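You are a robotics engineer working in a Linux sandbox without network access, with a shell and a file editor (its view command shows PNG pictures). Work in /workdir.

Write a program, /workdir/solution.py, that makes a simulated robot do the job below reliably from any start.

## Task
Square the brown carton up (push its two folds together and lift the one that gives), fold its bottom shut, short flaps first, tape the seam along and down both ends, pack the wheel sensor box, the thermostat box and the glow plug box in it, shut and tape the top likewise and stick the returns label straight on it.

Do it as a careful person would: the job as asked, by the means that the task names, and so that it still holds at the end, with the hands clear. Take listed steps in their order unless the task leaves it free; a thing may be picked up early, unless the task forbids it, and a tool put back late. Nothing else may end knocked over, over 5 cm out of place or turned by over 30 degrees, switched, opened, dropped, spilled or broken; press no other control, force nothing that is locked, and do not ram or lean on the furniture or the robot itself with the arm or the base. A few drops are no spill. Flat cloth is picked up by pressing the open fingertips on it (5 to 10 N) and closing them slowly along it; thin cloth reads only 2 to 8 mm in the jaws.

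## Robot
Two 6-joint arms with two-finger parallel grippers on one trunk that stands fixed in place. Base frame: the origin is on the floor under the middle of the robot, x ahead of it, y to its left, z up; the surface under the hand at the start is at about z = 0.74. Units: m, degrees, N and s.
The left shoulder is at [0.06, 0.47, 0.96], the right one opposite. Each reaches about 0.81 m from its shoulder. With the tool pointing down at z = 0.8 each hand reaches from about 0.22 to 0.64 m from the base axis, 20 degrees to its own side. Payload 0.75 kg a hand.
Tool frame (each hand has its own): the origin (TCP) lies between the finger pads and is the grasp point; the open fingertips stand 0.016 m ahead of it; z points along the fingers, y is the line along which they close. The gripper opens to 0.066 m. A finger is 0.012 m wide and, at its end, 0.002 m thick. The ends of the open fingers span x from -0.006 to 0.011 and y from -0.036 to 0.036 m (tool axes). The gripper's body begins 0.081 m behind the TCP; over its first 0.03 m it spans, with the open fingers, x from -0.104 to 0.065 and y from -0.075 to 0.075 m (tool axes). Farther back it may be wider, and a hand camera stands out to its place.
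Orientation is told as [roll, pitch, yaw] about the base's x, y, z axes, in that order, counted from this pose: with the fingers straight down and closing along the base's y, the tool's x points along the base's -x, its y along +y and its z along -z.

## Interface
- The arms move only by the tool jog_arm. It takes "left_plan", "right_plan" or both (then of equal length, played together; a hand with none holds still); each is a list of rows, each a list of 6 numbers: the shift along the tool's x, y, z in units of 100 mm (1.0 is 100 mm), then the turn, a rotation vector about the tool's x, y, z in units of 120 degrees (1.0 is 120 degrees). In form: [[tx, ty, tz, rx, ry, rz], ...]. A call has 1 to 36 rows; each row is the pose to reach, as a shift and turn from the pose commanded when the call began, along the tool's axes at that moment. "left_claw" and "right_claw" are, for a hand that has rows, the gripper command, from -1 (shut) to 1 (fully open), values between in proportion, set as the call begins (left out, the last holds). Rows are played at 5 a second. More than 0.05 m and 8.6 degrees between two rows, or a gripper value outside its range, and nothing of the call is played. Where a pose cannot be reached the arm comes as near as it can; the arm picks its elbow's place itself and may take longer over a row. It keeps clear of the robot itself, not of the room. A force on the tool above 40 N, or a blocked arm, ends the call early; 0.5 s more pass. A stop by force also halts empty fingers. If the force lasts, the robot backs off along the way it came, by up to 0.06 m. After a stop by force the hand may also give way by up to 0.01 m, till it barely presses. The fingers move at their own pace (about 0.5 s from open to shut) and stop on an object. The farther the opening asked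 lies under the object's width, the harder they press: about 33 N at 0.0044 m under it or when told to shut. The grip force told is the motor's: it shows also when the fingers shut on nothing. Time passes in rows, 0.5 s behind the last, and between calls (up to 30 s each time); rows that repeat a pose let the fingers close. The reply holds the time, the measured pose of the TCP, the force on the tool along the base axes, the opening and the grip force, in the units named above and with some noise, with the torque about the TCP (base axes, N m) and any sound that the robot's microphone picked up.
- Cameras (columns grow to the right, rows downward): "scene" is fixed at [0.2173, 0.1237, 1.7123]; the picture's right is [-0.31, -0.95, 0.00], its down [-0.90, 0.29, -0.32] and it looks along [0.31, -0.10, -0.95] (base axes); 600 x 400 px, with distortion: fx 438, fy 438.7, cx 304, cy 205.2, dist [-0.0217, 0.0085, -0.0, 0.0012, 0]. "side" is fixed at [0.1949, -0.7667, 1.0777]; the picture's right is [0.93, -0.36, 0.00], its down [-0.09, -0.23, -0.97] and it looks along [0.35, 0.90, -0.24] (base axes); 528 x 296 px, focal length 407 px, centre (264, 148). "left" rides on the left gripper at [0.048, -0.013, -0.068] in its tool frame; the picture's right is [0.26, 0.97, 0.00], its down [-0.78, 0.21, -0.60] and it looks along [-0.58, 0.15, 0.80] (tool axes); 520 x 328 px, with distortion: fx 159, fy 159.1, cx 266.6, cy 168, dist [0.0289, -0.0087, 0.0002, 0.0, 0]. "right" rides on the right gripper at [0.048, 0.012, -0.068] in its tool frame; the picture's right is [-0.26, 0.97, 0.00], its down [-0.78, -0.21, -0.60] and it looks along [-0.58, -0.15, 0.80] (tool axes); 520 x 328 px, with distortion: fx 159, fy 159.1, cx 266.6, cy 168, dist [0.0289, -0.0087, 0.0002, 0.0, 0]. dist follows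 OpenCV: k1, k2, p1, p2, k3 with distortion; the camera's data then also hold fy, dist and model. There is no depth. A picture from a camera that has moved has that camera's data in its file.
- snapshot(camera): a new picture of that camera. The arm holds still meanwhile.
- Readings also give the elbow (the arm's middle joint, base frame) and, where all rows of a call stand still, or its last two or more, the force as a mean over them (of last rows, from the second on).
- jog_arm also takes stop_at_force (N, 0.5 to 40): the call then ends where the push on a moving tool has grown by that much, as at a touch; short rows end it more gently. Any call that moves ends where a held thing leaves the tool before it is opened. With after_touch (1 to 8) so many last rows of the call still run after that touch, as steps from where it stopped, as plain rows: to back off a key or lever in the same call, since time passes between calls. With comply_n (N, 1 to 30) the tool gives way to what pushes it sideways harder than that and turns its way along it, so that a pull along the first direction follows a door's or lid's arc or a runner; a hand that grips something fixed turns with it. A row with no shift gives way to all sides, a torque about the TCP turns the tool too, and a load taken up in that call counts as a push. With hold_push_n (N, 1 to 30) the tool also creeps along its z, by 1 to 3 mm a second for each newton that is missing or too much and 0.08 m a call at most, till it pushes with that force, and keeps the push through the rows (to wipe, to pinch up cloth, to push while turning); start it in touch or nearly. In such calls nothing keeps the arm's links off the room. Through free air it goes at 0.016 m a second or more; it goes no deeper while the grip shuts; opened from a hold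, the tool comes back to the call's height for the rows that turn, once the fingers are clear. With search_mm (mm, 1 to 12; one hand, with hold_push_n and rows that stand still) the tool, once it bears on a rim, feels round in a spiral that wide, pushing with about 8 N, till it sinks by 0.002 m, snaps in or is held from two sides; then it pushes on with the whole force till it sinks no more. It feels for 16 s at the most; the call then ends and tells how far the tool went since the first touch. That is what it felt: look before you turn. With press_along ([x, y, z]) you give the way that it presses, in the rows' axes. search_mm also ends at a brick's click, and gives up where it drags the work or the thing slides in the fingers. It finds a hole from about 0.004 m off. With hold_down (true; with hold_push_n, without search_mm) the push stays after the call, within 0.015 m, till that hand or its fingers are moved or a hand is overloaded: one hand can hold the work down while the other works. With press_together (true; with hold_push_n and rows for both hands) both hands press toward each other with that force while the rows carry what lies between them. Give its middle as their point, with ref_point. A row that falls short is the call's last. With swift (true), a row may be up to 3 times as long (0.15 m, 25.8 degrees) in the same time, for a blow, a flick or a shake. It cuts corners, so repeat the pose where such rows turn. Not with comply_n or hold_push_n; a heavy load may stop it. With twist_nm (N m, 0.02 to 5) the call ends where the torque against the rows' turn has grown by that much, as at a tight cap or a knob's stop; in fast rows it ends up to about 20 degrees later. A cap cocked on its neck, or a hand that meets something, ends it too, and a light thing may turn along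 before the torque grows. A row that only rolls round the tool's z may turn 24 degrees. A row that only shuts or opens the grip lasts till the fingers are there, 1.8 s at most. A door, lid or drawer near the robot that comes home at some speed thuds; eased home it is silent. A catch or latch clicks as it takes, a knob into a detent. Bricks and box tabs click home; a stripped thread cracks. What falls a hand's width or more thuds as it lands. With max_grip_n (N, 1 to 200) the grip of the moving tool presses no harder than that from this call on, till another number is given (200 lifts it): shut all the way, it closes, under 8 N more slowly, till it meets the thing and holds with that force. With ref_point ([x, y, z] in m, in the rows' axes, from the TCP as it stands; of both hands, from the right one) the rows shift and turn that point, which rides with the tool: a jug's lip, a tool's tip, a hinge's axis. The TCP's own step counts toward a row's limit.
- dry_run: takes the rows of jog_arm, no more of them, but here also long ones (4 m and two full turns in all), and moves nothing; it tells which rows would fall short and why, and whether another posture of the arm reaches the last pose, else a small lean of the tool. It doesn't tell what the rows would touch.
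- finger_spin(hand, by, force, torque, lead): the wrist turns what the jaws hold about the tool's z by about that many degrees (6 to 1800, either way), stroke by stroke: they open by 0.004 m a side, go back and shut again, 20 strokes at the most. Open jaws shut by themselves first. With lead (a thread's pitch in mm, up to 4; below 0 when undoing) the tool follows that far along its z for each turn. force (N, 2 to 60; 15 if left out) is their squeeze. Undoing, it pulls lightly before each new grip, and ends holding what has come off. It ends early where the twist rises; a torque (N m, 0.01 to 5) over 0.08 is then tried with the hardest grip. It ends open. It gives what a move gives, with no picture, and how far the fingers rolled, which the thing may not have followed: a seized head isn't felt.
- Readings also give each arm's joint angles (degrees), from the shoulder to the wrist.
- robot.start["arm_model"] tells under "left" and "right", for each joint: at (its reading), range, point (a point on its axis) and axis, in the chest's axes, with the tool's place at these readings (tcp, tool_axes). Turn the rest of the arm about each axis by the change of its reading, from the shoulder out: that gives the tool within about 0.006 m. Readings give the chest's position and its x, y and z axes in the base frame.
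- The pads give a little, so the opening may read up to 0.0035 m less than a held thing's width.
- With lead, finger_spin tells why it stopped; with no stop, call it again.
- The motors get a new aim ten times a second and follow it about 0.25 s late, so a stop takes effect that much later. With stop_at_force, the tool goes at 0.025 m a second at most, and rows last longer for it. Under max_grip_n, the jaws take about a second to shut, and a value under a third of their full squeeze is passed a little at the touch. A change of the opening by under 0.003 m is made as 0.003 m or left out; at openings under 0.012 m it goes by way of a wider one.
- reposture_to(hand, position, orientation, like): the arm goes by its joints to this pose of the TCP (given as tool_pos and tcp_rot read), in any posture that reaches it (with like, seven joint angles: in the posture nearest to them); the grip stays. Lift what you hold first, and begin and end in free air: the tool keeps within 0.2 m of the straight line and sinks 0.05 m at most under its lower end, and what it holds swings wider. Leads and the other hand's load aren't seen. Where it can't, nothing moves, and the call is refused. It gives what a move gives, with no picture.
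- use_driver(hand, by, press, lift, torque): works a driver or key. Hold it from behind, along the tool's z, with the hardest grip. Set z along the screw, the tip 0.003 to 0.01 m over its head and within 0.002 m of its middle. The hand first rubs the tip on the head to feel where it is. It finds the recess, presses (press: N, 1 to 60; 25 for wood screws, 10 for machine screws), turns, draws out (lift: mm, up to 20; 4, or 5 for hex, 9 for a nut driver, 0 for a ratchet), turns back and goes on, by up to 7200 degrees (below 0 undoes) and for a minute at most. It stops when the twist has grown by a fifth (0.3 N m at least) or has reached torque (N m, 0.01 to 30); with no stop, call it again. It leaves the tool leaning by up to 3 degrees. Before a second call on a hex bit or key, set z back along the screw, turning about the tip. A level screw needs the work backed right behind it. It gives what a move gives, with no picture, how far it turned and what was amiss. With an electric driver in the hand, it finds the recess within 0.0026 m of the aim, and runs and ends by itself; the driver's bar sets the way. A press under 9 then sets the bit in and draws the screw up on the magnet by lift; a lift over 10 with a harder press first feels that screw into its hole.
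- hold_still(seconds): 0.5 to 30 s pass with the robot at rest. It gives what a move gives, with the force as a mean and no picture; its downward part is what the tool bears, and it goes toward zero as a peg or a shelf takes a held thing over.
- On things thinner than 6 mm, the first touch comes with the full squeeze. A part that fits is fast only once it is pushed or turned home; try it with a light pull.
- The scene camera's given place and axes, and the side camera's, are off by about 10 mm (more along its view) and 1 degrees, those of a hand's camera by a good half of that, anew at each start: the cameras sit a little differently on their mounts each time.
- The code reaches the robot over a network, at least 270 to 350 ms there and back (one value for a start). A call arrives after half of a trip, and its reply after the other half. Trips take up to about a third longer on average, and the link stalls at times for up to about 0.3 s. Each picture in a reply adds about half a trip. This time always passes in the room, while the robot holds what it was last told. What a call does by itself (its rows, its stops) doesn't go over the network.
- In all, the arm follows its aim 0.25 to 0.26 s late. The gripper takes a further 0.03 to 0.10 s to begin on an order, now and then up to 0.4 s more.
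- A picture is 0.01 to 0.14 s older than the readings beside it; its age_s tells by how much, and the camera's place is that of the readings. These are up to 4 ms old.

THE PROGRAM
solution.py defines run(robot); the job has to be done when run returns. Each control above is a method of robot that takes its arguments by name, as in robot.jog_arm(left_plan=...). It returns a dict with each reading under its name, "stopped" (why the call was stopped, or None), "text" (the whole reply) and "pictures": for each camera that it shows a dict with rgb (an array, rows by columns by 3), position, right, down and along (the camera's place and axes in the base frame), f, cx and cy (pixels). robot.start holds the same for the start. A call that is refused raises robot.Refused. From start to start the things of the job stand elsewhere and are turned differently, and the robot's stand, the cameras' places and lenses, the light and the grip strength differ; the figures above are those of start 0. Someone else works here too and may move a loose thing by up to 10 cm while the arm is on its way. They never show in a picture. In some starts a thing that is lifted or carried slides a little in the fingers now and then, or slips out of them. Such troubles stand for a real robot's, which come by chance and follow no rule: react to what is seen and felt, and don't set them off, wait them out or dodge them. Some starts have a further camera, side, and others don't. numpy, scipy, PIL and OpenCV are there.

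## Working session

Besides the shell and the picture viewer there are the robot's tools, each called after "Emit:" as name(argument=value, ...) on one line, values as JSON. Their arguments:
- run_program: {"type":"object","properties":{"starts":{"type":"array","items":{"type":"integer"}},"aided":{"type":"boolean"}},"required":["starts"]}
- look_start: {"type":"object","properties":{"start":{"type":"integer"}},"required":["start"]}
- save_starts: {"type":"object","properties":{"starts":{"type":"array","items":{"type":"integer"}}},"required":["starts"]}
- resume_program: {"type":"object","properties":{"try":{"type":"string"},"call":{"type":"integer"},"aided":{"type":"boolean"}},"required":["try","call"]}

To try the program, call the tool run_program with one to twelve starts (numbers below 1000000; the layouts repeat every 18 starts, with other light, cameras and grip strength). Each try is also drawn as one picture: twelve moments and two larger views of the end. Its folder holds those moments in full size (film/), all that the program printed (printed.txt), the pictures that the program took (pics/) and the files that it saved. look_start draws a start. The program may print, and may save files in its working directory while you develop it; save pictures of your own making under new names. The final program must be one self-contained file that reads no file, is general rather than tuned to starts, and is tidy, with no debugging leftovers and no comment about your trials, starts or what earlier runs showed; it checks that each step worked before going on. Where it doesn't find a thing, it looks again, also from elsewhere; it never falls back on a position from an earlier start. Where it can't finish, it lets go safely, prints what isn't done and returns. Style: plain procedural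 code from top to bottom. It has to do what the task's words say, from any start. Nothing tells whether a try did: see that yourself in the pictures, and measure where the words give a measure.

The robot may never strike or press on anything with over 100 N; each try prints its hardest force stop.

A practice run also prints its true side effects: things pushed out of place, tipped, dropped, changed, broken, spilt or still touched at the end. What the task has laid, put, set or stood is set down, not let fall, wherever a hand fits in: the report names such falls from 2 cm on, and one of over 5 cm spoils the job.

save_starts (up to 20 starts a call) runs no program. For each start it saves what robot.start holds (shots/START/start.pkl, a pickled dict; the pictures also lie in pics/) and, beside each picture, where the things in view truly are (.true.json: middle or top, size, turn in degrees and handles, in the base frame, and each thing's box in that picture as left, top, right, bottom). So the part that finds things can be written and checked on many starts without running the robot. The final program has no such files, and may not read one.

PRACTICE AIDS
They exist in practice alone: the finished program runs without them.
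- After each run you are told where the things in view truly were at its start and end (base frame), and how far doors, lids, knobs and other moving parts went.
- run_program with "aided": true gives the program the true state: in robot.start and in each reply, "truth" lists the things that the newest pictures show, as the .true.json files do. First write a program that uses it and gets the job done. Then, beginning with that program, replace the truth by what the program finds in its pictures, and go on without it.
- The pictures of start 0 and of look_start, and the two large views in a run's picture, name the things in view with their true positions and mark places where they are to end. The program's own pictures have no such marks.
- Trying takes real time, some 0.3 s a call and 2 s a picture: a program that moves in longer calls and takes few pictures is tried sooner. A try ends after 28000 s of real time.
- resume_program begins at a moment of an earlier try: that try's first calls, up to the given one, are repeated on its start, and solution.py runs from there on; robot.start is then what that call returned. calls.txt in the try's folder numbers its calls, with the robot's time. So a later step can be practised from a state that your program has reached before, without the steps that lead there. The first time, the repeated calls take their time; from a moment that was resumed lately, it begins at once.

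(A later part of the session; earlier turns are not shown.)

View /workdir/v/m0.png

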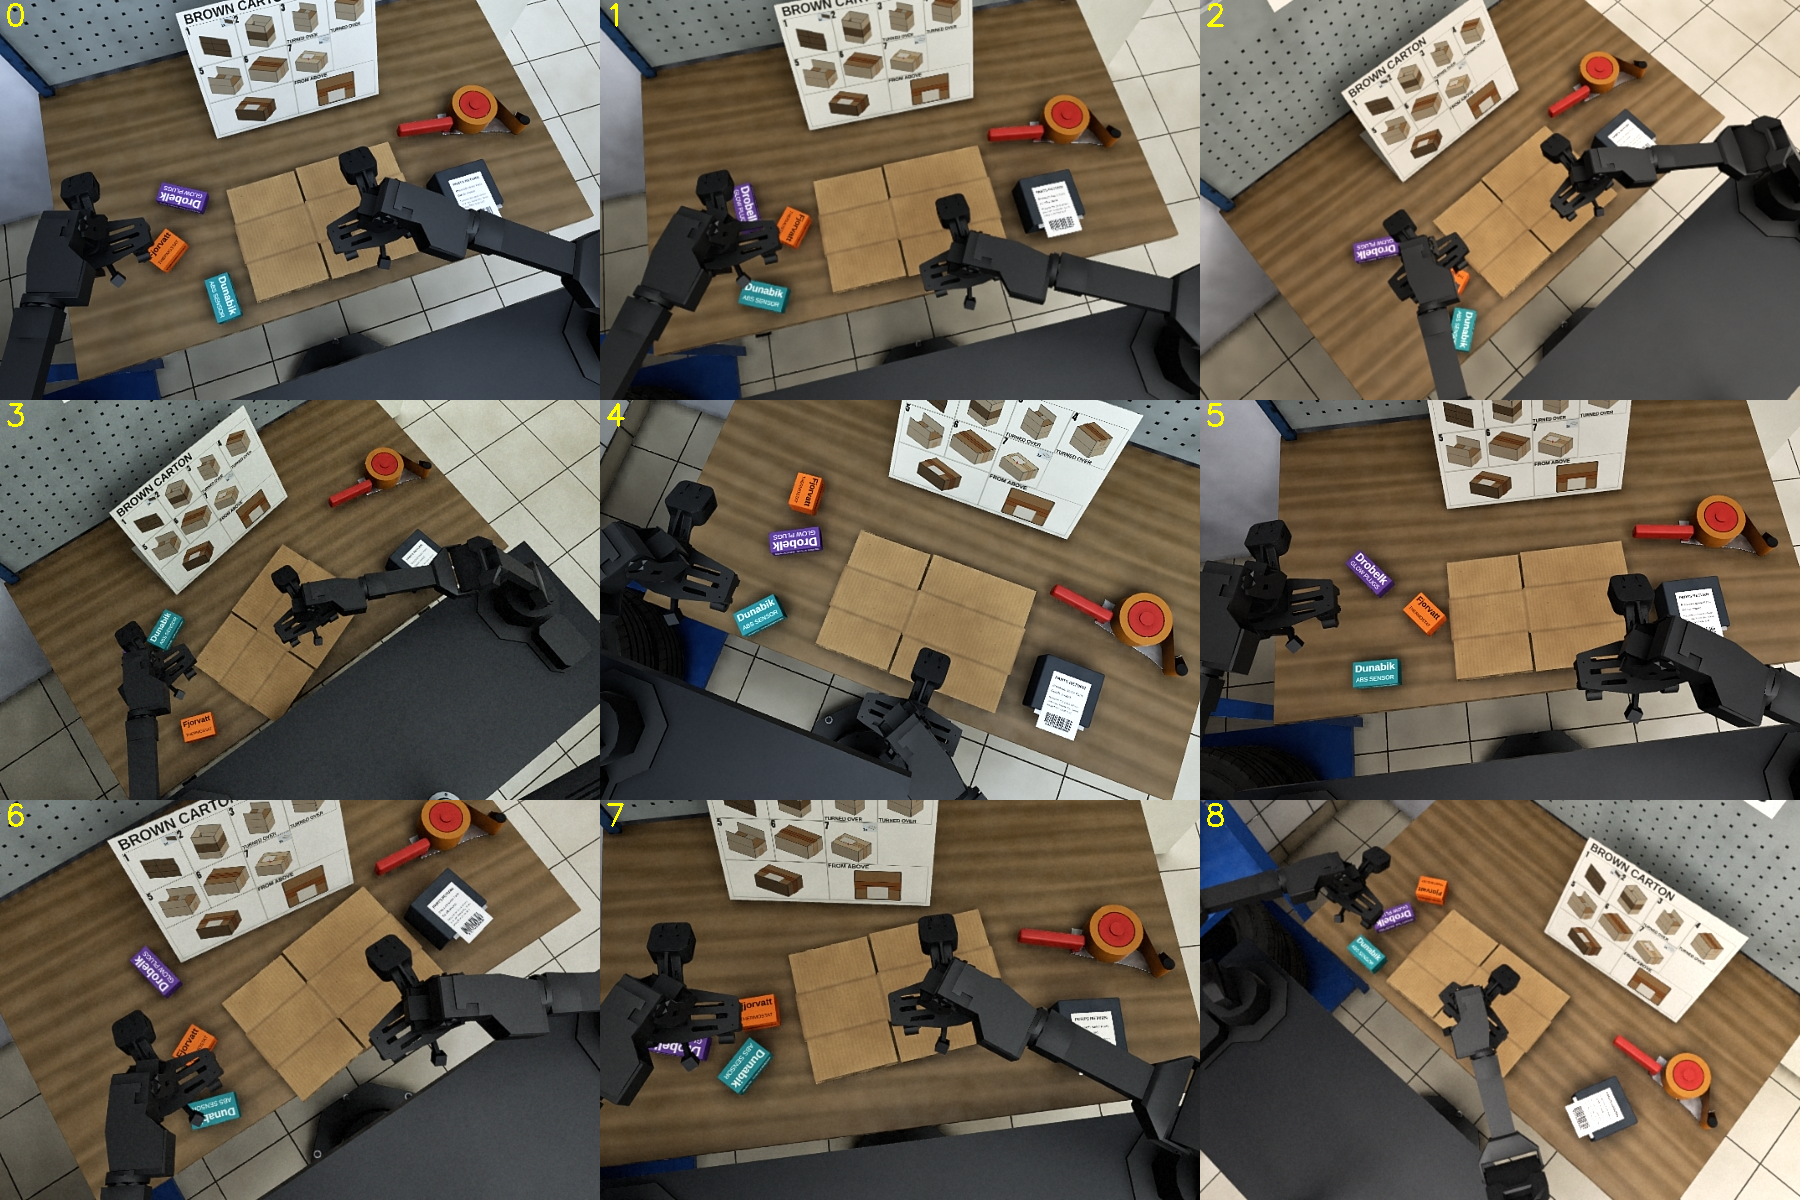

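View /workdir/v/m1.png

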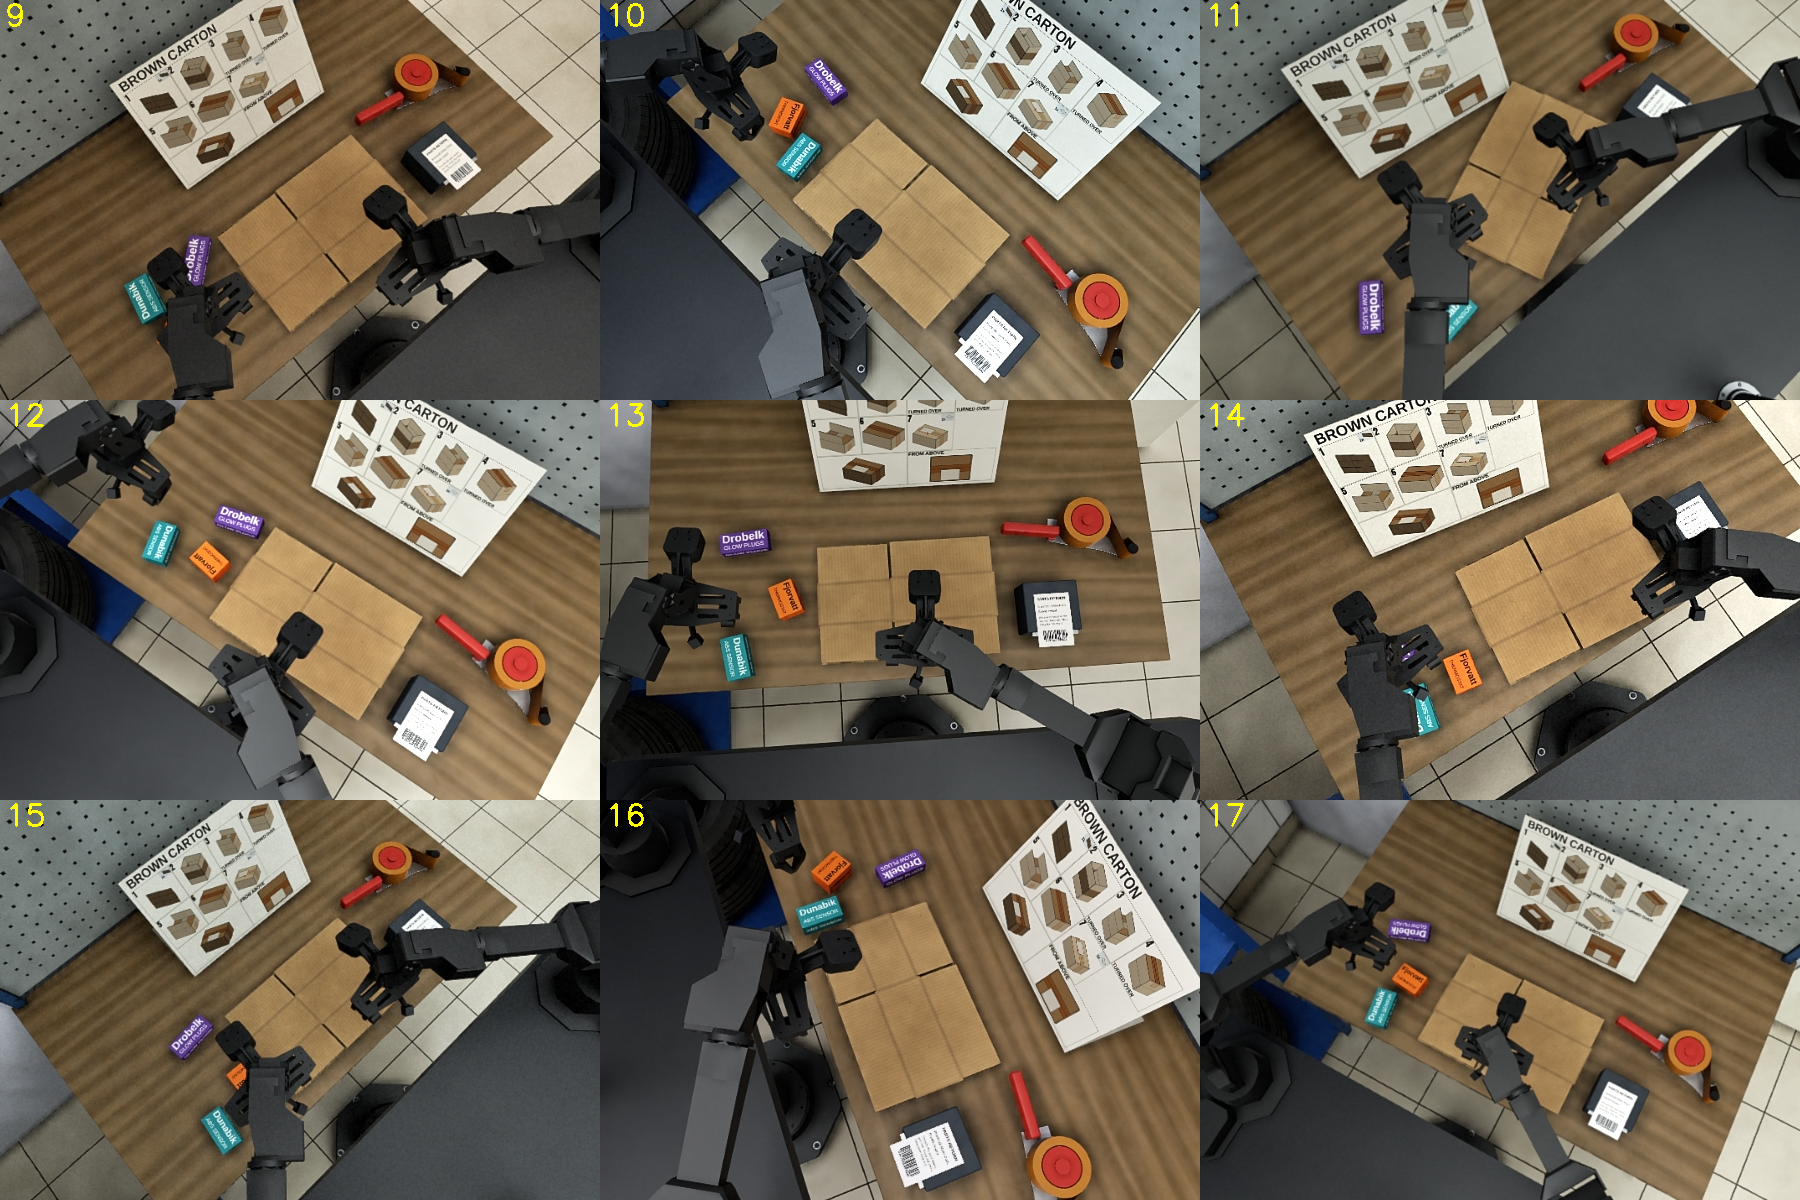

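```bash
cd /workdir; mkdir -p dev; cat > solution.py <<'EOF'
import numpy as np, os, sys, time
from scipy.spatial.transform import Rotation as Rot
R0=np.diag([-1.,1,-1])
def ori(rpy): return Rot.from_euler('xyz',rpy,degrees=True).as_matrix()@R0
def run(robot):
    print(os.getcwd(), [a for a in dir(robot) if not a.startswith('_')])
    s=robot.start
    print(s.keys())
    for t in s.get('truth',[]): print(t)
    cmd={h:(np.array(s[h+'_tool_pos']),ori(s[h+'_tcp_rot'])) for h in('left','right')}
    def go(**tg):
        n=1
        for h,(p,R) in tg.items():
            p0,Ra=cmd[h]
            n=max(n,int(np.linalg.norm(p-p0)/0.04)+1,int(np.degrees(Rot.from_matrix(Ra.T@R).magnitude())/8)+1)
        kw={}
        for h,(p,R) in tg.items():
            p0,Ra=cmd[h]
            d=Ra.T@(np.array(p)-p0)*10; r=Rot.from_matrix(Ra.T@R).as_rotvec(degrees=True)/120
            kw[h+'_plan']=[list(np.r_[d,r]*(i+1)/n) for i in range(n)]
            cmd[h]=(np.array(p),R)
        t=time.time()
        print('DRY',robot.dry_run(**kw))
        r=robot.jog_arm(**kw)
        print(time.time()-t,r.keys(),list(r['pictures']));print(r['text'])
        return r
    go(left=(np.array([.35,.5,1.0]),ori([0,0,0])),right=(np.array([.3,-.6,1.0]),ori([0,0,0])))
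    r=robot.snapshot(camera='scene'); print(r.keys(), r['text'])
    for t in r.get('truth',[]): print(t)
    go(left=(np.array([.62,.05,1.0]),ori([0,-25,0])),right=(np.array([.56,-.46,0.92]),ori([0,0,0])))
    robot.snapshot(camera='left');r=robot.snapshot(camera='right')
    for t in r.get('truth',[]): print(t)
    robot.snapshot(camera='side')
EOF
```

```text
(no output)
```

Emit:
run_program(starts=[0], aided=true)

```text
start 0: the program ran to its end; ended at 11 s after 8 calls; force stops 0; side effects: none; picture: runs/002_start0/film.png
truly, at the start (base frame, m): brown carton middle [0.48, 0.065, 0.742], turned -90.0 degrees; wheel sensor box middle [0.374, 0.247, 0.758], turned -176.0 degrees; brown carton inside top [0.435, 0.065, 0.828], turned -90.0 degrees; thermostat box middle [0.511, 0.342, 0.76], turned -53.0 degrees; glow plug box middle [0.623, 0.282, 0.754], turned 59.0 degrees; returns label middle [0.405, -0.33, 0.815], turned -90.0 degrees; brown carton back bottom flap middle [0.386, -0.105, 0.752], turned to 0.0 degrees (shut 90.0, open 0.0); brown carton right bottom flap middle [0.39, -0.14, 0.745], turned to -0.0 degrees (shut 90.0, open 0.0); brown carton front bottom flap middle [0.386, 0.065, 0.742], turned to 0.0 degrees (shut 90.0, open 0.0); brown carton back wall middle [0.48, -0.105, 0.752], turned to 178.0 degrees (shut 90.0, open 0.0); brown carton left bottom flap middle [0.39, 0.1, 0.749], turned to 0.0 degrees (shut 90.0, open 0.0); brown carton left wall middle [0.48, 0.1, 0.749], turned to 2.0 degrees (shut 90.0, open 0.0); brown carton back top flap middle [0.574, -0.105, 0.752], turned to 0.0 degrees (shut 90.0, open 0.0); brown carton right top flap middle [0.57, -0.14, 0.745], turned to -0.0 degrees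 (shut 90.0, open 0.0); brown carton front top flap middle [0.574, 0.065, 0.742], turned to 0.0 degrees (shut 90.0, open 0.0); brown carton left top flap middle [0.57, 0.1, 0.749], turned to 0.0 degrees (shut 90.0, open 0.0)
truly, at the end (base frame, m): wheel sensor box middle [0.374, 0.247, 0.758], turned -176.0 degrees; brown carton inside top [0.435, 0.065, 0.828], turned -90.0 degrees; thermostat box middle [0.511, 0.342, 0.76], turned -53.0 degrees; glow plug box middle [0.623, 0.282, 0.754], turned 59.0 degrees; returns label middle [0.405, -0.33, 0.815], turned -90.0 degrees; red tape gun middle [0.626, -0.404, 0.769], turned -98.0 degrees; label feeder middle [0.431, -0.33, 0.777], turned -90.0 degrees; brown carton left top flap middle [0.57, 0.1, 0.749], turned to 0.0 degrees (shut 90.0, open 0.0); brown carton front top flap middle [0.574, 0.065, 0.742], turned to 0.0 degrees (shut 90.0, open 0.0); brown carton left wall middle [0.48, 0.1, 0.749], turned to 2.0 degrees (shut 90.0, open 0.0); brown carton left bottom flap middle [0.39, 0.1, 0.749], turned to 0.0 degrees (shut 90.0, open 0.0); brown carton front bottom flap middle [0.386, 0.065, 0.742], turned to 0.0 degrees (shut 90.0, open 0.0); brown carton back top flap middle [0.574, -0.105, 0.752], turned to 0.0 degrees (shut 90.0, open 0.0); brown carton back wall middle [0.48, -0.105, 0.752], turned to 178.0 degrees (shut 90.0, open 0.0); carton leaflet middle [0.849, -0.04, 0.873], turned -90.0 degrees; brown carton right top flap middle [0.57, -0.14, 0.745], turned to -0.0 degrees (shut 90.0, open 0.0)
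truly, parts that move: brown carton back bottom flap turns from 90 (shut) to 0 (open) degrees: 0 at the start, 0 to 0 on the way, 0 at the end; brown carton right bottom flap turns from 90 (shut) to 0 (open) degrees: -0 at the start, -0 to -0 on the way, -0 at the end; brown carton front bottom flap turns from 90 (shut) to 0 (open) degrees: 0 at the start, 0 to 0 on the way, 0 at the end; brown carton back wall turns from 90 (shut) to 0 (open) degrees: 178 at the start, 178 to 178 on the way, 178 at the end; brown carton left bottom flap turns from 90 (shut) to 0 (open) degrees: 0 at the start, 0 to 0 on the way, 0 at the end; brown carton left wall turns from 90 (shut) to 0 (open) degrees: 2 at the start, 2 to 2 on the way, 2 at the end; brown carton back top flap turns from 90 (shut) to 0 (open) degrees: 0 at the start, 0 to 0 on the way, 0 at the end; brown carton right top flap turns from 90 (shut) to 0 (open) degrees: -0 at the start, -0 to -0 on the way, -0 at the end
], 'yaw': -53.0, 'tilt': 0, 'foot_top_z': [0.74, 0.78]}
{'name': 'glow plug box', 'centre': [0.623, 0.282, 0.754], 'size': [0.11, 0.046, 0.028], 'yaw': 59.0, 'tilt': 0, 'foot_top_z': [0.74, 0.768]}
{'name': 'returns label', 'centre': [0.405, -0.33, 0.815], 'size': [0.076, 0.114, 0.0], 'yaw': -90.0, 'tilt': 0, 'foot_top_z': [0.814, 0.816]}
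{'name': 'red tape gun', 'centre': [0.626, -0.404, 0.769], 'size': [0.307, 0.125, 0.058], 'yaw': -98.0, 'tilt': 0, 'foot_top_z': [0.74, 0.798], 'handles': [[0.621, -0.309, 0.769]]}
{'name': 'label feeder', 'centre': [0.431, -0.33, 0.777], 'size': [0.12, 0.118, 0.075], 'yaw': -90.0, 'tilt': 0, 'foot_top_z': [0.74, 0.815]}
{'name': 'brown carton left top flap', 'centre': [0.57, 0.1, 0.749], 'handles': [[0.605, 0.1, 0.749]], 'moves': 'turns', 'axis': [0.0, 1.0, -0.03], 'pivot': [0.527, 0.1, 0.749], 'now': 0.0, 'shut_open': [90.0, 0.0]}
{'name': 'brown carton front top flap', 'centre': [0.574, 0.065, 0.742], 'handles': [[0.609, 0.065, 0.742]], 'moves': 'turns', 'axis': [0.0, -1.0, 0.0], 'pivot': [0.531, 0.065, 0.742], 'now': 0.0, 'shut_open': [90.0, 0.0]}
{'name': 'brown carton left wall', 'centre': [0.48, 0.1, 0.749], 'moves': 'turns', 'axis': [-1.0, 0.0, 0.0], 'pivot': [0.48, 0.015, 0.75], 'now': 2.0, 'shut_open': [90.0, 0.0]}
{'name': 'brown carton left bottom flap', 'centre': [0.39, 0.1, 0.749], 'handles': [[0.355, 0.073, 0.75]], 'moves': 'turns', 'axis': [0.0, -1.0, 0.03], 'pivot': [0.433, 0.1, 0.749], 'now': 0.0, 'shut_open': [90.0, 0.0]}
{'name': 'brown carton front bottom flap', 'centre': [0.386, 0.065, 0.742], 'handles': [[0.351, 0.104, 0.742]], 'moves': 'turns', 'axis': [0.0, 1.0, 0.0], 'pivot': [0.429, 0.065, 0.742], 'now': 0.0, 'shut_open': [90.0, 0.0]}
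{'name': 'brown carton back top flap', 'centre': [0.574, -0.105, 0.752], 'handles': [[0.609, -0.105, 0.752]], 'moves': 'turns', 'axis': [0.0, 1.0, 0.0], 'pivot': [0.531, -0.105, 0.752], 'now': 0.0, 'shut_open': [90.0, 0.0]}
{'name': 'brown carton back wall', 'centre': [0.48, -0.105, 0.752], 'moves': 'turns', 'axis': [-1.0, 0.0, 0.0], 'pivot': [0.48, -0.225, 0.75], 'now': 178.0, 'shut_open': [90.0, 0.0]}
{'name': 'carton leaflet', 'centre': [0.849, -0.04, 0.873], 'size': [0.42, 0.193, 0.265], 'yaw': -90.0, 'tilt': 0, 'foot_top_z': [0.74, 1.005]}
{'name': 'brown carton right top flap', 'centre': [0.57, -0.14, 0.745], 'handles': [[0.605, -0.14, 0.745]], 'moves': 'turns', 'axis': [0.0, -1.0, 0.03], 'pivot': [0.527, -0.14, 0.745], 'now': -0.0, 'shut_open': [90.0, 0.0]}
```

```bash
cd /workdir; ls -R runs | head -60; grep -v "^{'name'" runs/002_start0/printed.txt | cut -c1-900; cat runs/002_start0/calls.txt | cut -c1-300
```

```text
runs:
002_start0

runs/002_start0:
calls.txt
film
film.png
pics
printed.txt
solution.py

runs/002_start0/film:
00_0s.png
01_0s.png
02_5s.png
03_5s.png
04_5s.png
05_5s.png
06_10s.png
07_10s.png
08_10s.png
09_10s.png
10_11s.png
11_11s.png

runs/002_start0/pics:
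000_left.json
000_left.png
000_right.json
000_right.png
000_scene.json
000_scene.png
000_side.json
000_side.png
003_scene.json
003_scene.png
006_left.json
006_left.png
007_right.json
007_right.png
009_side.json
009_side.png
/workdir/runs/002_start0 ['Refused', 'start']
dict_keys(['stopped', 'text', 'time_s', 'left_tool_pos', 'left_tcp_rot', 'left_contact_force', 'left_moment', 'left_opening', 'left_finger_force', 'left_joint angles', 'left_elbow', 'right_tool_pos', 'right_tcp_rot', 'right_contact_force', 'right_moment', 'right_opening', 'right_finger_force', 'right_joint angles', 'right_elbow', 'chest position', 'chest axes', 'truth', 'pictures', 'arm_model'])
DRY {'stopped': None, 'text': 'every row is in reach', 'every row is in reach': '', 'truth': [{'name': 'brown carton', 'centre': [0.48, 0.065, 0.742], 'size': [0.24, 0.101, 0.004], 'yaw': -90.0, 'tilt': 0, 'foot_top_z': [0.74, 0.743]}, {'name': 'wheel sensor box', 'centre': [0.374, 0.247, 0.758], 'size': [0.095, 0.052, 0.036], 'yaw': -176.0, 'tilt': 0, 'foot_top_z': [0.74, 0.776]}, {'name': 'brown carton inside', 'top': [0.435, 0.065, 0.828], 'size': [0.228, 0.158], 'yaw': -90.0}, {'name': 'thermostat box', 'centre': [0.511, 0.342, 0.76], 'size': [0.075, 0.055, 0.04], 'yaw': -53.0, 'tilt': 0, 'foot_top_z': [0.74, 0.78]}, {'name': 'glow plug box', 'centre': [0.623, 0.282, 0.754], 'size': [0.11, 0.046, 0.028], 'yaw': 59.0, 'tilt': 0, 'foot_top_z': [0.74, 0.768]}, {'name': 'returns label', 'centre': [0.405, -0.33, 0.815], 'size': [0.076, 0.114, 0.0], 'yaw': -90.0, 'tilt': 0, 'foot_top_z': [
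1.9223682880401611 dict_keys(['stopped', 'text', 'time_s', 'left_tool_pos', 'left_tcp_rot', 'left_contact_force', 'left_moment', 'left_opening', 'left_finger_force', 'left_joint angles', 'left_elbow', 'right_tool_pos', 'right_tcp_rot', 'right_contact_force', 'right_moment', 'right_opening', 'right_finger_force', 'right_joint angles', 'right_elbow', "left joints allow a turn about the tool's z of", "right joints allow a turn about the tool's z of", 'chest position', 'chest axes', 'truth', 'pictures']) []
time_s: 4.2
left_tool_pos: [0.3521, 0.498, 0.9972]
left_tcp_rot: [-0.2, 0.3, -0.1]
left_contact_force: [6.1, 0.7, 0.4]
left_moment: [0.06, -0.16, 0.03]
left_opening: 0.0661
left_finger_force: 0.0
left_joint angles: [-5.6, -10.7, 0.0, 114.0, 0.1, 77.1, -5.7]
left_elbow: [0.063, 0.4697, 1.2661]
right_tool_pos: [0.2972, -0.5959, 0.9951]
right_tcp_rot: [1.4, 0.3, 0.1]
right_contact_force: [-4.8, 2.5, -1.2]
right_moment: [0.11, 0.22, -0.01]
right_opening: 0.0661
right_finger_force: 0.0
right_joint angles: [-28.8, -14.9, 0.0, 118.5, 1.1, 77.4, -29.2]
right_elbow: [0.043, -0.46, 1.2651]
left joints allow a turn about the tool's z of: [170.0, -180.0]
right joints allow a turn about the tool's z of: [200.0, -140.0]
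chest position: [0.0001, -0.0001, 0.96]
chest axes: [[1.0, 0.0, 0.0], [0.0, 1.0, 0.0], [0.0, 0.0, 1.0]]
dict_keys(['stopped', 'text', 'taken', 'truth', 'pictures']) taken
DRY {'stopped': None, 'text': 'left hand would fall short: row 12, 13, 14 (row 12: the arm is stretched; short by 0.015 m and 1.0 degrees; no clear posture reaches the last pose from here)', 'left hand would fall short': 'row 12, 13, 14 (row 12: the arm is stretched; short by 0.015 m and 1.0 degrees; no clear posture reaches the last pose from here)', 'truth': [{'name': 'brown carton', 'centre': [0.48, 0.065, 0.742], 'size': [0.24, 0.101, 0.004], 'yaw': -90.0, 'tilt': 0, 'foot_top_z': [0.74, 0.743]}, {'name': 'wheel sensor box', 'centre': [0.374, 0.247, 0.758], 'size': [0.095, 0.052, 0.036], 'yaw': -176.0, 'tilt': 0, 'foot_top_z': [0.74, 0.776]}, {'name': 'brown carton inside', 'top': [0.435, 0.065, 0.828], 'size': [0.228, 0.158], 'yaw': -90.0}, {'name': 'thermostat box', 'centre': [0.511, 0.342, 0.76], 'size': [0.075, 0.055, 0.04], 'yaw': -53.0, 'tilt': 0, 'foot_top_z': [0.74, 0.78]}, {
2.095698595046997 dict_keys(['stopped', 'text', 'time_s', 'left_tool_pos', 'left_tcp_rot', 'left_contact_force', 'left_moment', 'left_opening', 'left_finger_force', 'left_joint angles', 'left_elbow', 'left hand out of reach, approached as far as the arm can', 'right_tool_pos', 'right_tcp_rot', 'right_contact_force', 'right_moment', 'right_opening', 'right_finger_force', 'right_joint angles', 'right_elbow', "left joints allow a turn about the tool's z of", "right joints allow a turn about the tool's z of", 'chest position', 'chest axes', 'truth', 'pictures']) []
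time_s: 9.0
left_tool_pos: [0.5749, 0.1264, 0.9998]
left_tcp_rot: [0.2, -20.9, 0.2]
left_contact_force: [-3.5, 2.8, -0.4]
left_moment: [-0.14, -0.09, -0.03]
left_opening: 0.0661
left_finger_force: 0.0
left_joint angles: [37.8, 55.6, 0.0, 13.6, -12.9, 94.1, 35.2]
left_elbow: [0.2821, 0.297, 1.0801]
left hand out of reach, approached as far as the arm can: row 12 (row 12: the arm is stretched; short by 0.015 m and 1.0 degrees)
right_tool_pos: [0.5199, -0.4802, 0.9311]
right_tcp_rot: [1.2, 0.1, 0.0]
right_contact_force: [-5.4, 0.2, -0.6]
right_moment: [-0.01, 0.15, 0.01]
right_opening: 0.0661
right_finger_force: 0.0
right_joint angles: [-1.7, 23.0, 0.0, 82.9, 1.2, 74.3, -2.1]
right_elbow: [0.2322, -0.4749, 1.2129]
left joints allow a turn about the tool's z of: [210.0, -140.0]
right joints allow a turn about the tool's z of: [170.0, -170.0]
chest position: [0.0001, -0.0001, 0.96]
chest axes: [[1.0, 0.0, 0.0], [0.0, 1.0, 0.0], [0.0, 0.0, 1.0]]
1 0.2 s dry_run
2 4.2 s jog_arm
3 4.7 s snapshot
4 5.3 s dry_run
5 9.0 s jog_arm
6 9.5 s snapshot
7 10.1 s snapshot
8 10.7 s snapshot
```

View /workdir/runs/002_start0/film.png

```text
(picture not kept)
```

```bash
cd /workdir; cat > dev/mont.py <<'EOF'
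#!/usr/bin/env python3
"""mont.py out scale cols files... : a montage"""
import sys,cv2,numpy as np,os
out,sc,cols=sys.argv[1],float(sys.argv[2]),int(sys.argv[3])
ims=[]
for f in sys.argv[4:]:
    crop=None
    if '@' in f: f,c=f.split('@'); crop=list(map(int,c.split(',')))
    im=cv2.imread(f)
    if crop: im=im[crop[1]:crop[3],crop[0]:crop[2]]
    im=cv2.resize(im,None,fx=sc,fy=sc,interpolation=cv2.INTER_CUBIC if sc>1 else cv2.INTER_AREA)
    cv2.putText(im,os.path.basename(f)[:-4],(3,14),0,0.5,(0,255,255),1)
    ims.append(im)
h=max(i.shape[0] for i in ims);w=max(i.shape[1] for i in ims)
rows=(len(ims)+cols-1)//cols
M=np.zeros((rows*h,cols*w,3),np.uint8)
for k,i in enumerate(ims): M[k//cols*h:k//cols*h+i.shape[0],k%cols*w:k%cols*w+i.shape[1]]=i
cv2.imwrite(out,M)
EOF
chmod +x dev/mont.py; P=runs/002_start0/pics; dev/mont.py v/a.png 1.5 2 $P/003_scene.png $P/006_left.png $P/007_right.png $P/009_side.png; python3 -c "
import importlib
for m in ['mujoco','matplotlib','torch','sklearn','skimage','numba','pybullet','trimesh']:
    try: importlib.import_module(m); print(m,'yes')
    except Exception as e: print(m,'no')
import cv2,scipy,numpy; print(cv2.__version__,scipy.__version__,numpy.__version__)
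"; which gcc g++
```

```text
mujoco yes
matplotlib no
torch no
sklearn no
skimage no
numba no
pybullet no
trimesh no
4.12.0 1.16.1 2.3.5which: no gcc in (/usr/local/sbin:/usr/local/bin:/usr/sbin:/usr/bin:/sbin:/bin)
which: no g++ in (/usr/local/sbin:/usr/local/bin:/usr/sbin:/usr/bin:/sbin:/bin)
```

View /workdir/v/a.png

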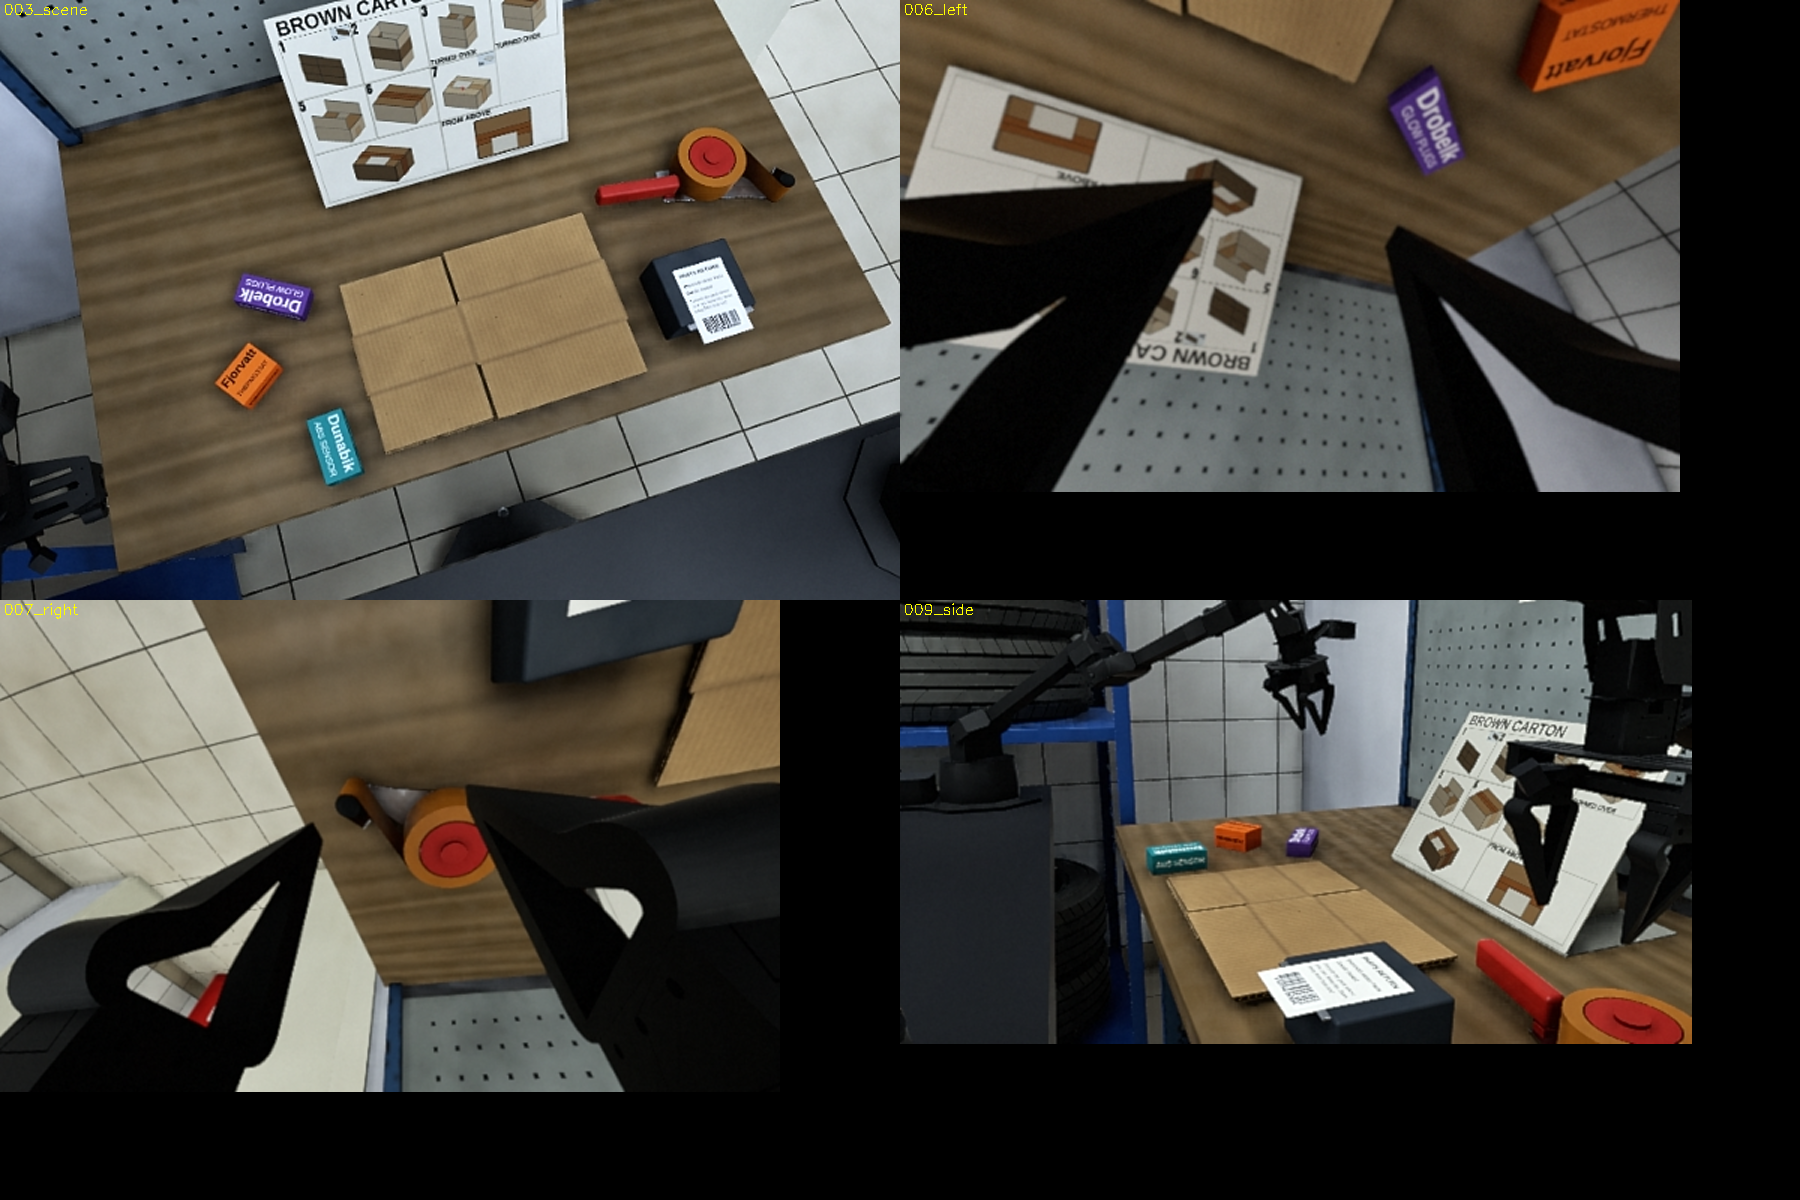

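```bash
cd /workdir; cat > dev/lib.py <<'EOF'
"""development library (not part of the final program)"""
import numpy as np, cv2, time, pickle, os
from scipy.spatial.transform import Rotation as Rot
np.set_printoptions(precision=4,suppress=True,linewidth=200)
DOWN=np.diag([-1.,1,-1])
SIDE={'left':1,'right':-1}
X,Y,Z=np.eye(3)
TABLE=0.74
def V(*a): return np.array(a,float)
def unit(v): v=np.asarray(v,float); return v/np.linalg.norm(v)
def rot(axis,deg): return Rot.from_rotvec(unit(axis)*np.radians(deg)).as_matrix()
def ori(rpy): return Rot.from_euler('xyz',rpy,degrees=True).as_matrix()@DOWN
def rpy(R): return Rot.from_matrix(R@DOWN).as_euler('xyz',degrees=True)
def frame(z,y=None,x=None):
    z=unit(z)
    if y is not None:
        x=unit(np.cross(y,z))
    else:
        x=unit(x-z*np.dot(x,z))
    return np.c_[x,np.cross(z,x),z]
def aim(az,down,roll=0):
    """tool pointing along azimuth az, `down` degrees below level, rolled about its z"""
    return rot(Z,az)@rot(Y,down-90)@DOWN@rot(Z,roll)
LO=V(-175,-104,2,-175,-105,-175);HI=V(175,70,178,175,126,175)
L1=np.hypot(.3,.05955);A1=np.degrees(np.arctan2(.05955,.3));L2=.3;L3=.1997
def fk(h,q,all=False):
    s=-SIDE[h]
    p=V(.06,.47*SIDE[h],.96);R=rot(Z,s*q[0])@rot(Y,q[1])
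    pts=[p,p];ax=[s*Z,R[:,1]]
    p=p+R@V(.05955,0,.3);R=R@rot(Y,q[2]-90);pts.append(p);ax.append(R[:,1])
    p=p+R@V(L2,0,0);R=R@rot(X,s*q[3]);pts.append(p);ax.append(s*R[:,0])
    R=R@rot(Y,q[4]);pts.append(p);ax.append(R[:,1])
    R=R@rot(X,s*q[5]);pts.append(p);ax.append(s*R[:,0])
    p=p+R@V(L3,0,0);R=R@rot(Y,90)
    if all:
        J=np.array([np.r_[np.cross(a,p-o),a] for a,o in zip(ax,pts)]).T
        return p,R,J,pts
    return p,R
def ik(h,p,R,flip=False):
    s=-SIDE[h]
    w=p-L3*R[:,2]-V(.06,.47*SIDE[h],.96)
    d=np.linalg.norm(w)
    if d>L1+L2: return None
    yaw=np.degrees(np.arctan2(w[1],w[0]))
    bend=np.degrees(np.arccos((d*d-L1*L1-L2*L2)/(2*L1*L2)))
    a=np.degrees(np.arccos(w[2]/d)-np.arccos((d*d+L1*L1-L2*L2)/(2*L1*d)))
    q1=a-A1;q2=bend+A1
    M=(rot(Z,yaw)@rot(Y,q1+q2-90)).T@R@rot(Y,-90)
    e=Rot.from_matrix(M).as_euler('XYX',degrees=True)
    if flip: e=V(e[0]-180*np.sign(e[0]),-e[1],e[2]-180*np.sign(e[2]))
    return V(s*yaw,q1,q2,s*e[0],e[1],s*e[2])
def joints(r,h): return np.delete(r[h+'_joint angles'],2)

class S: pass
def init(robot,cmd=None):
    S.robot=robot;S.r=robot.start;S.log=[];S.n=0
    S.cmd={h:meas(h) for h in SIDE}
    if cmd: S.cmd.update(cmd)
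    S.truth={}; S.pics=[]
    note(robot.start)
def note(r):
    for t in r.get('truth',[]): S.truth[t['name']]=t
    S.seen=[t['name'] for t in r.get('truth',[])]
def meas(h): return V(*S.r[h+'_tool_pos']),ori(S.r[h+'_tcp_rot'])
def force(h): return V(*S.r[h+'_contact_force'])
def between(a,b,t):
    return a[0]+(b[0]-a[0])*t, a[1]@Rot.from_rotvec(Rot.from_matrix(a[1].T@b[1]).as_rotvec()*t).as_matrix()
def angle(A,B): return np.degrees(Rot.from_matrix(A.T@B).magnitude())
def status(hs):
    o=f"[{S.n}] t={S.r['time_s']:.0f}"
    for h in hs:
        p,R=meas(h);c=S.cmd[h]
        o+=f" | {h[0]} p={p} e={np.round((p-c[0])*1000,1)} a={angle(R,c[1]):.1f} F={force(h)} o={S.r[h+'_opening']:.4f}"
    print(o)
def move(left=None,right=None,step=0.03,turn=8,hold=0,quiet=False,**kw):
    """left/right: a pose (p,R) or a list of poses; None entries keep the last"""
    way={h:(w if isinstance(w,list) else [w]) for h,w in(('left',left),('right',right)) if w is not None}
    for h in SIDE:
        if h+'_claw' in kw and h not in way: way[h]=[S.cmd[h]]
    m=max(len(w) for w in way.values())
    cur={h:S.cmd[h] for h in way};rows={h:[] for h in way}
    for i in range(m):
        nx={}
        for h,w in way.items():
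            p,R=w[min(i,len(w)-1)]
            nx[h]=(cur[h][0] if p is None else np.asarray(p,float),cur[h][1] if R is None else R)
        n=max(max(np.linalg.norm(nx[h][0]-cur[h][0])/step,angle(nx[h][1],cur[h][1])/turn) for h in way)
        n=max(1,int(np.ceil(n-1e-6)))
        for h in way: rows[h]+=[between(cur[h],nx[h],(k+1)/n) for k in range(n)]
        cur=nx
    for h in way: rows[h]+=[cur[h]]*hold
    N=len(next(iter(rows.values())))
    for a in range(0,N,36):
        args=dict(kw)
        for h in way:
            p0,R0=S.cmd[h]
            args[h+'_plan']=[[float(v) for v in np.r_[R0.T@(p-p0)*10,Rot.from_matrix(R0.T@R).as_rotvec(degrees=True)/120]] for p,R in rows[h][a:a+36]]
        r=S.robot.jog_arm(**args);S.r=r;S.n+=1;note(r)
        extra=[l for l in r['text'].split('\n') if not l.startswith(('time_s','left_','right_','chest','left joints','right joints'))]
        short=any('out of reach' in l for l in extra)
        for h in way:
            S.cmd[h]=meas(h) if (r['stopped'] or short) else rows[h][a:a+36][-1]
        S.log.append(dict(n=S.n,cmd=dict(S.cmd),r={k:v for k,v in r.items() if k not in('pictures',)},kw=kw))
        if not quiet or extra: status(way)
        if extra: print('    ',extra)
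        if r['stopped'] or short: return False
    return True
def repost(h,p,R,flip=False):
    q=ik(h,np.asarray(p,float),R,flip)
    r=S.robot.reposture_to(hand=h,position=[float(v) for v in p],orientation=[float(v) for v in rpy(R)],like=[float(v) for v in np.insert(q,2,0)])
    S.r=r;S.n+=1;note(r);S.cmd[h]=(np.asarray(p,float),R)
    S.log.append(dict(n=S.n,cmd=dict(S.cmd),r={k:v for k,v in r.items() if k not in('pictures',)},kw={}))
    status([h])
    if r['stopped']: print('    ',r['stopped'])
def snap(*cams,tag=None):
    out=[]
    for c in cams:
        r=S.robot.snapshot(camera=c);S.n+=1;note(r)
        p=r['pictures'][c];out.append(p)
        name=f"s{S.n:03d}_{c}"+(f"_{tag}" if tag else "")
        cv2.imwrite(name+'.png',p['rgb'][:,:,::-1])
        pickle.dump(dict(pic=p,truth=r.get('truth'),r={k:v for k,v in S.r.items() if k!='pictures'},cmd=dict(S.cmd)),open(name+'.pkl','wb'))
        S.log.append(dict(n=S.n,cmd=dict(S.cmd),r={k:v for k,v in S.r.items() if k not in('pictures',)},kw={'snap':c}))
    return out[0]
def wait(s):
    r=S.robot.hold_still(seconds=s);S.r=r;S.n+=1;note(r)
    S.log.append(dict(n=S.n,cmd=dict(S.cmd),r={k:v for k,v in r.items() if k not in('pictures',)},kw={'wait':s}))
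def done(): pickle.dump(S.log,open('log.pkl','wb'))
def resume(robot,run,n):
    log=pickle.load(open(f'/workdir/runs/{run}/log.pkl','rb'))
    e=[l for l in log if l['n']<=n]
    start=robot.start
    if 'left_tool_pos' not in start: start.update({k:v for k,v in e[-1]['r'].items() if k not in start})
    init(robot,e[-1]['cmd']);S.n=n;S.log=e
def carton():
    o=''
    for n in sorted(S.seen):
        t=S.truth[n]
        if n=='brown carton': o+=f" C={t['centre']} yaw={t['yaw']} tilt={t['tilt']}"
        elif n=='brown carton inside': o+=f" in={t['top']},{t['yaw']}"
        elif n.startswith('brown carton'): o+=' '+''.join(w[0] for w in n.split()[2:])+f"={t.get('now')}"
    print('   carton:',o)
EOF
cat > dev/t_kin.py <<'EOF'
import sys; sys.path.insert(0,'/workdir/dev')
from lib import *
for s in range(4):
    d=pickle.load(open(f'/workdir/shots/{s}/start.pkl','rb'))
    for h in SIDE:
        q=np.delete(d['arm_model'][h]['at'],2);p,R=fk(h,q)
        print(h,(p-d[h+'_tool_pos'])*1000,angle(R,ori(d[h+'_tcp_rot'])),ik(h,p,R)-q)
p,R=fk('left',V(37.8,55.6,13.6,-12.9,94.1,35.2));print(p,rpy(R))
print(rpy(aim(0,90)),rpy(aim(30,60)))
for h,p,R in [('right',V(.66,-.15,.95),aim(25,15,180)),('left',V(.66,.08,.95),aim(-20,15,180)),('right',V(.58,-.48,.83),aim(0,70,180)),('right',V(.60,-.6,.80),aim(45,60,90))]:
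    print(ik(h,p,R))
EOF
python3 dev/t_kin.py
```

```text
left [ 0.1533 -0.1808  0.0176] 0.03122708843774288 [ 0. -0.  0. -0.  0.  0.]
right [-0.0447 -0.044   0.0134] 0.10164661607396878 [ 0. -0. -0.  0.  0.  0.]
left [-0.0247 -0.3874 -0.0756] 0.11075564302776382 [ 0. -0.  0. -0.  0.  0.]
right [ 0.0866 -0.3614  0.0334] 0.026248983459710516 [ 0.  0. -0. -0.  0.  0.]
left [-0.0334 -0.0297  0.0266] 0.10310884066197923 [ 0. -0.  0.  0.  0.  0.]
right [-0.05   -0.1717 -0.0163] 0.07242650438285077 [ 0.  0. -0. -0. -0.  0.]
left [-0.1928 -0.1642  0.0284] 0.08126517427648658 [ 0. -0. -0.  0.  0.  0.]
right [-0.1067  0.0258  0.1013] 0.11767500795940553 [ 0.  0. -0. -0.  0. -0.]
[0.575  0.1268 1.0003] [  0.2405 -20.8851   0.1779]
[0. 0. 0.] [  0. -30.  30.]
[  29.2877   38.147    83.5122 -165.7932   17.1131  -12.49  ]
[  37.7333   45.8109   68.7552 -116.565    19.2041  -57.3692]
[ -1.2682  30.7291  93.7409   0.7463  35.5368 178.2009]
[-23.1403  45.1116  76.3512  35.8799  52.3516   1.0184]
```

```bash
cd /workdir; cat > solution.py <<'EOF'
import sys; sys.path.insert(0,'/workdir/dev')
from lib import *
def run(robot):
    init(robot)
    move(left=(V(.35,.5,1.0),aim(0,90)),right=(V(.4,-.3,1.0),aim(0,90)))
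    # gun views
    move(right=(V(.60,-.42,.90),aim(0,70,0)));snap('right',tag='gun')
    move(right=(V(.68,-.48,.87),aim(0,60,0)));snap('right',tag='gun')
    move(right=(V(.68,-.54,.84),aim(0,60,0)));snap('right',tag='gun')
    move(right=(V(.68,-.35,.85),aim(0,60,0)));snap('right',tag='gun')
    move(right=[(V(.55,-.5,.95),aim(0,50,0)),(V(.52,-.52,.85),aim(0,25,0))]);snap('right',tag='gun')
    move(right=[(V(.56,-.62,.84),aim(55,25,0))]);snap('right',tag='gun')
    move(right=[(V(.62,-.61,.84),aim(85,50,0))]);snap('right',tag='gun')
    # feeder
    move(right=[(V(.4,-.55,.92),aim(60,45,0)),(V(.35,-.44,.86),aim(80,20,0))]);snap('right',tag='feed')
    move(right=[(V(.33,-.36,.89),aim(20,30,0))]);snap('right',tag='feed')
    # leaflet
    move(right=[(V(.5,-.3,1.0),aim(20,20,0)),(V(.74,-.14,1.02),aim(15,0,0))]);snap('right',tag='leaf')
    move(right=[(V(.74,-.14,.92),aim(15,0,0))]);snap('right',tag='leaf')
    move(right=[(V(.70,-.02,1.0),aim(25,0,0))]);snap('right',tag='leaf')
    # hands
    move(right=[(V(.5,-.2,1.05),aim(25,0,0)),(V(.4,-.05,1.10),aim(90,0,0))],left=(V(.4,.1,.96),aim(0,90,0)));snap('right','side',tag='hand')
    move(left=(V(.4,.1,.96),aim(-90,90,0)));snap('right','side',tag='hand')
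    move(left_claw=-1);snap('right','side','left',tag='hand')
    done()
EOF
```

```text
(no output)
```

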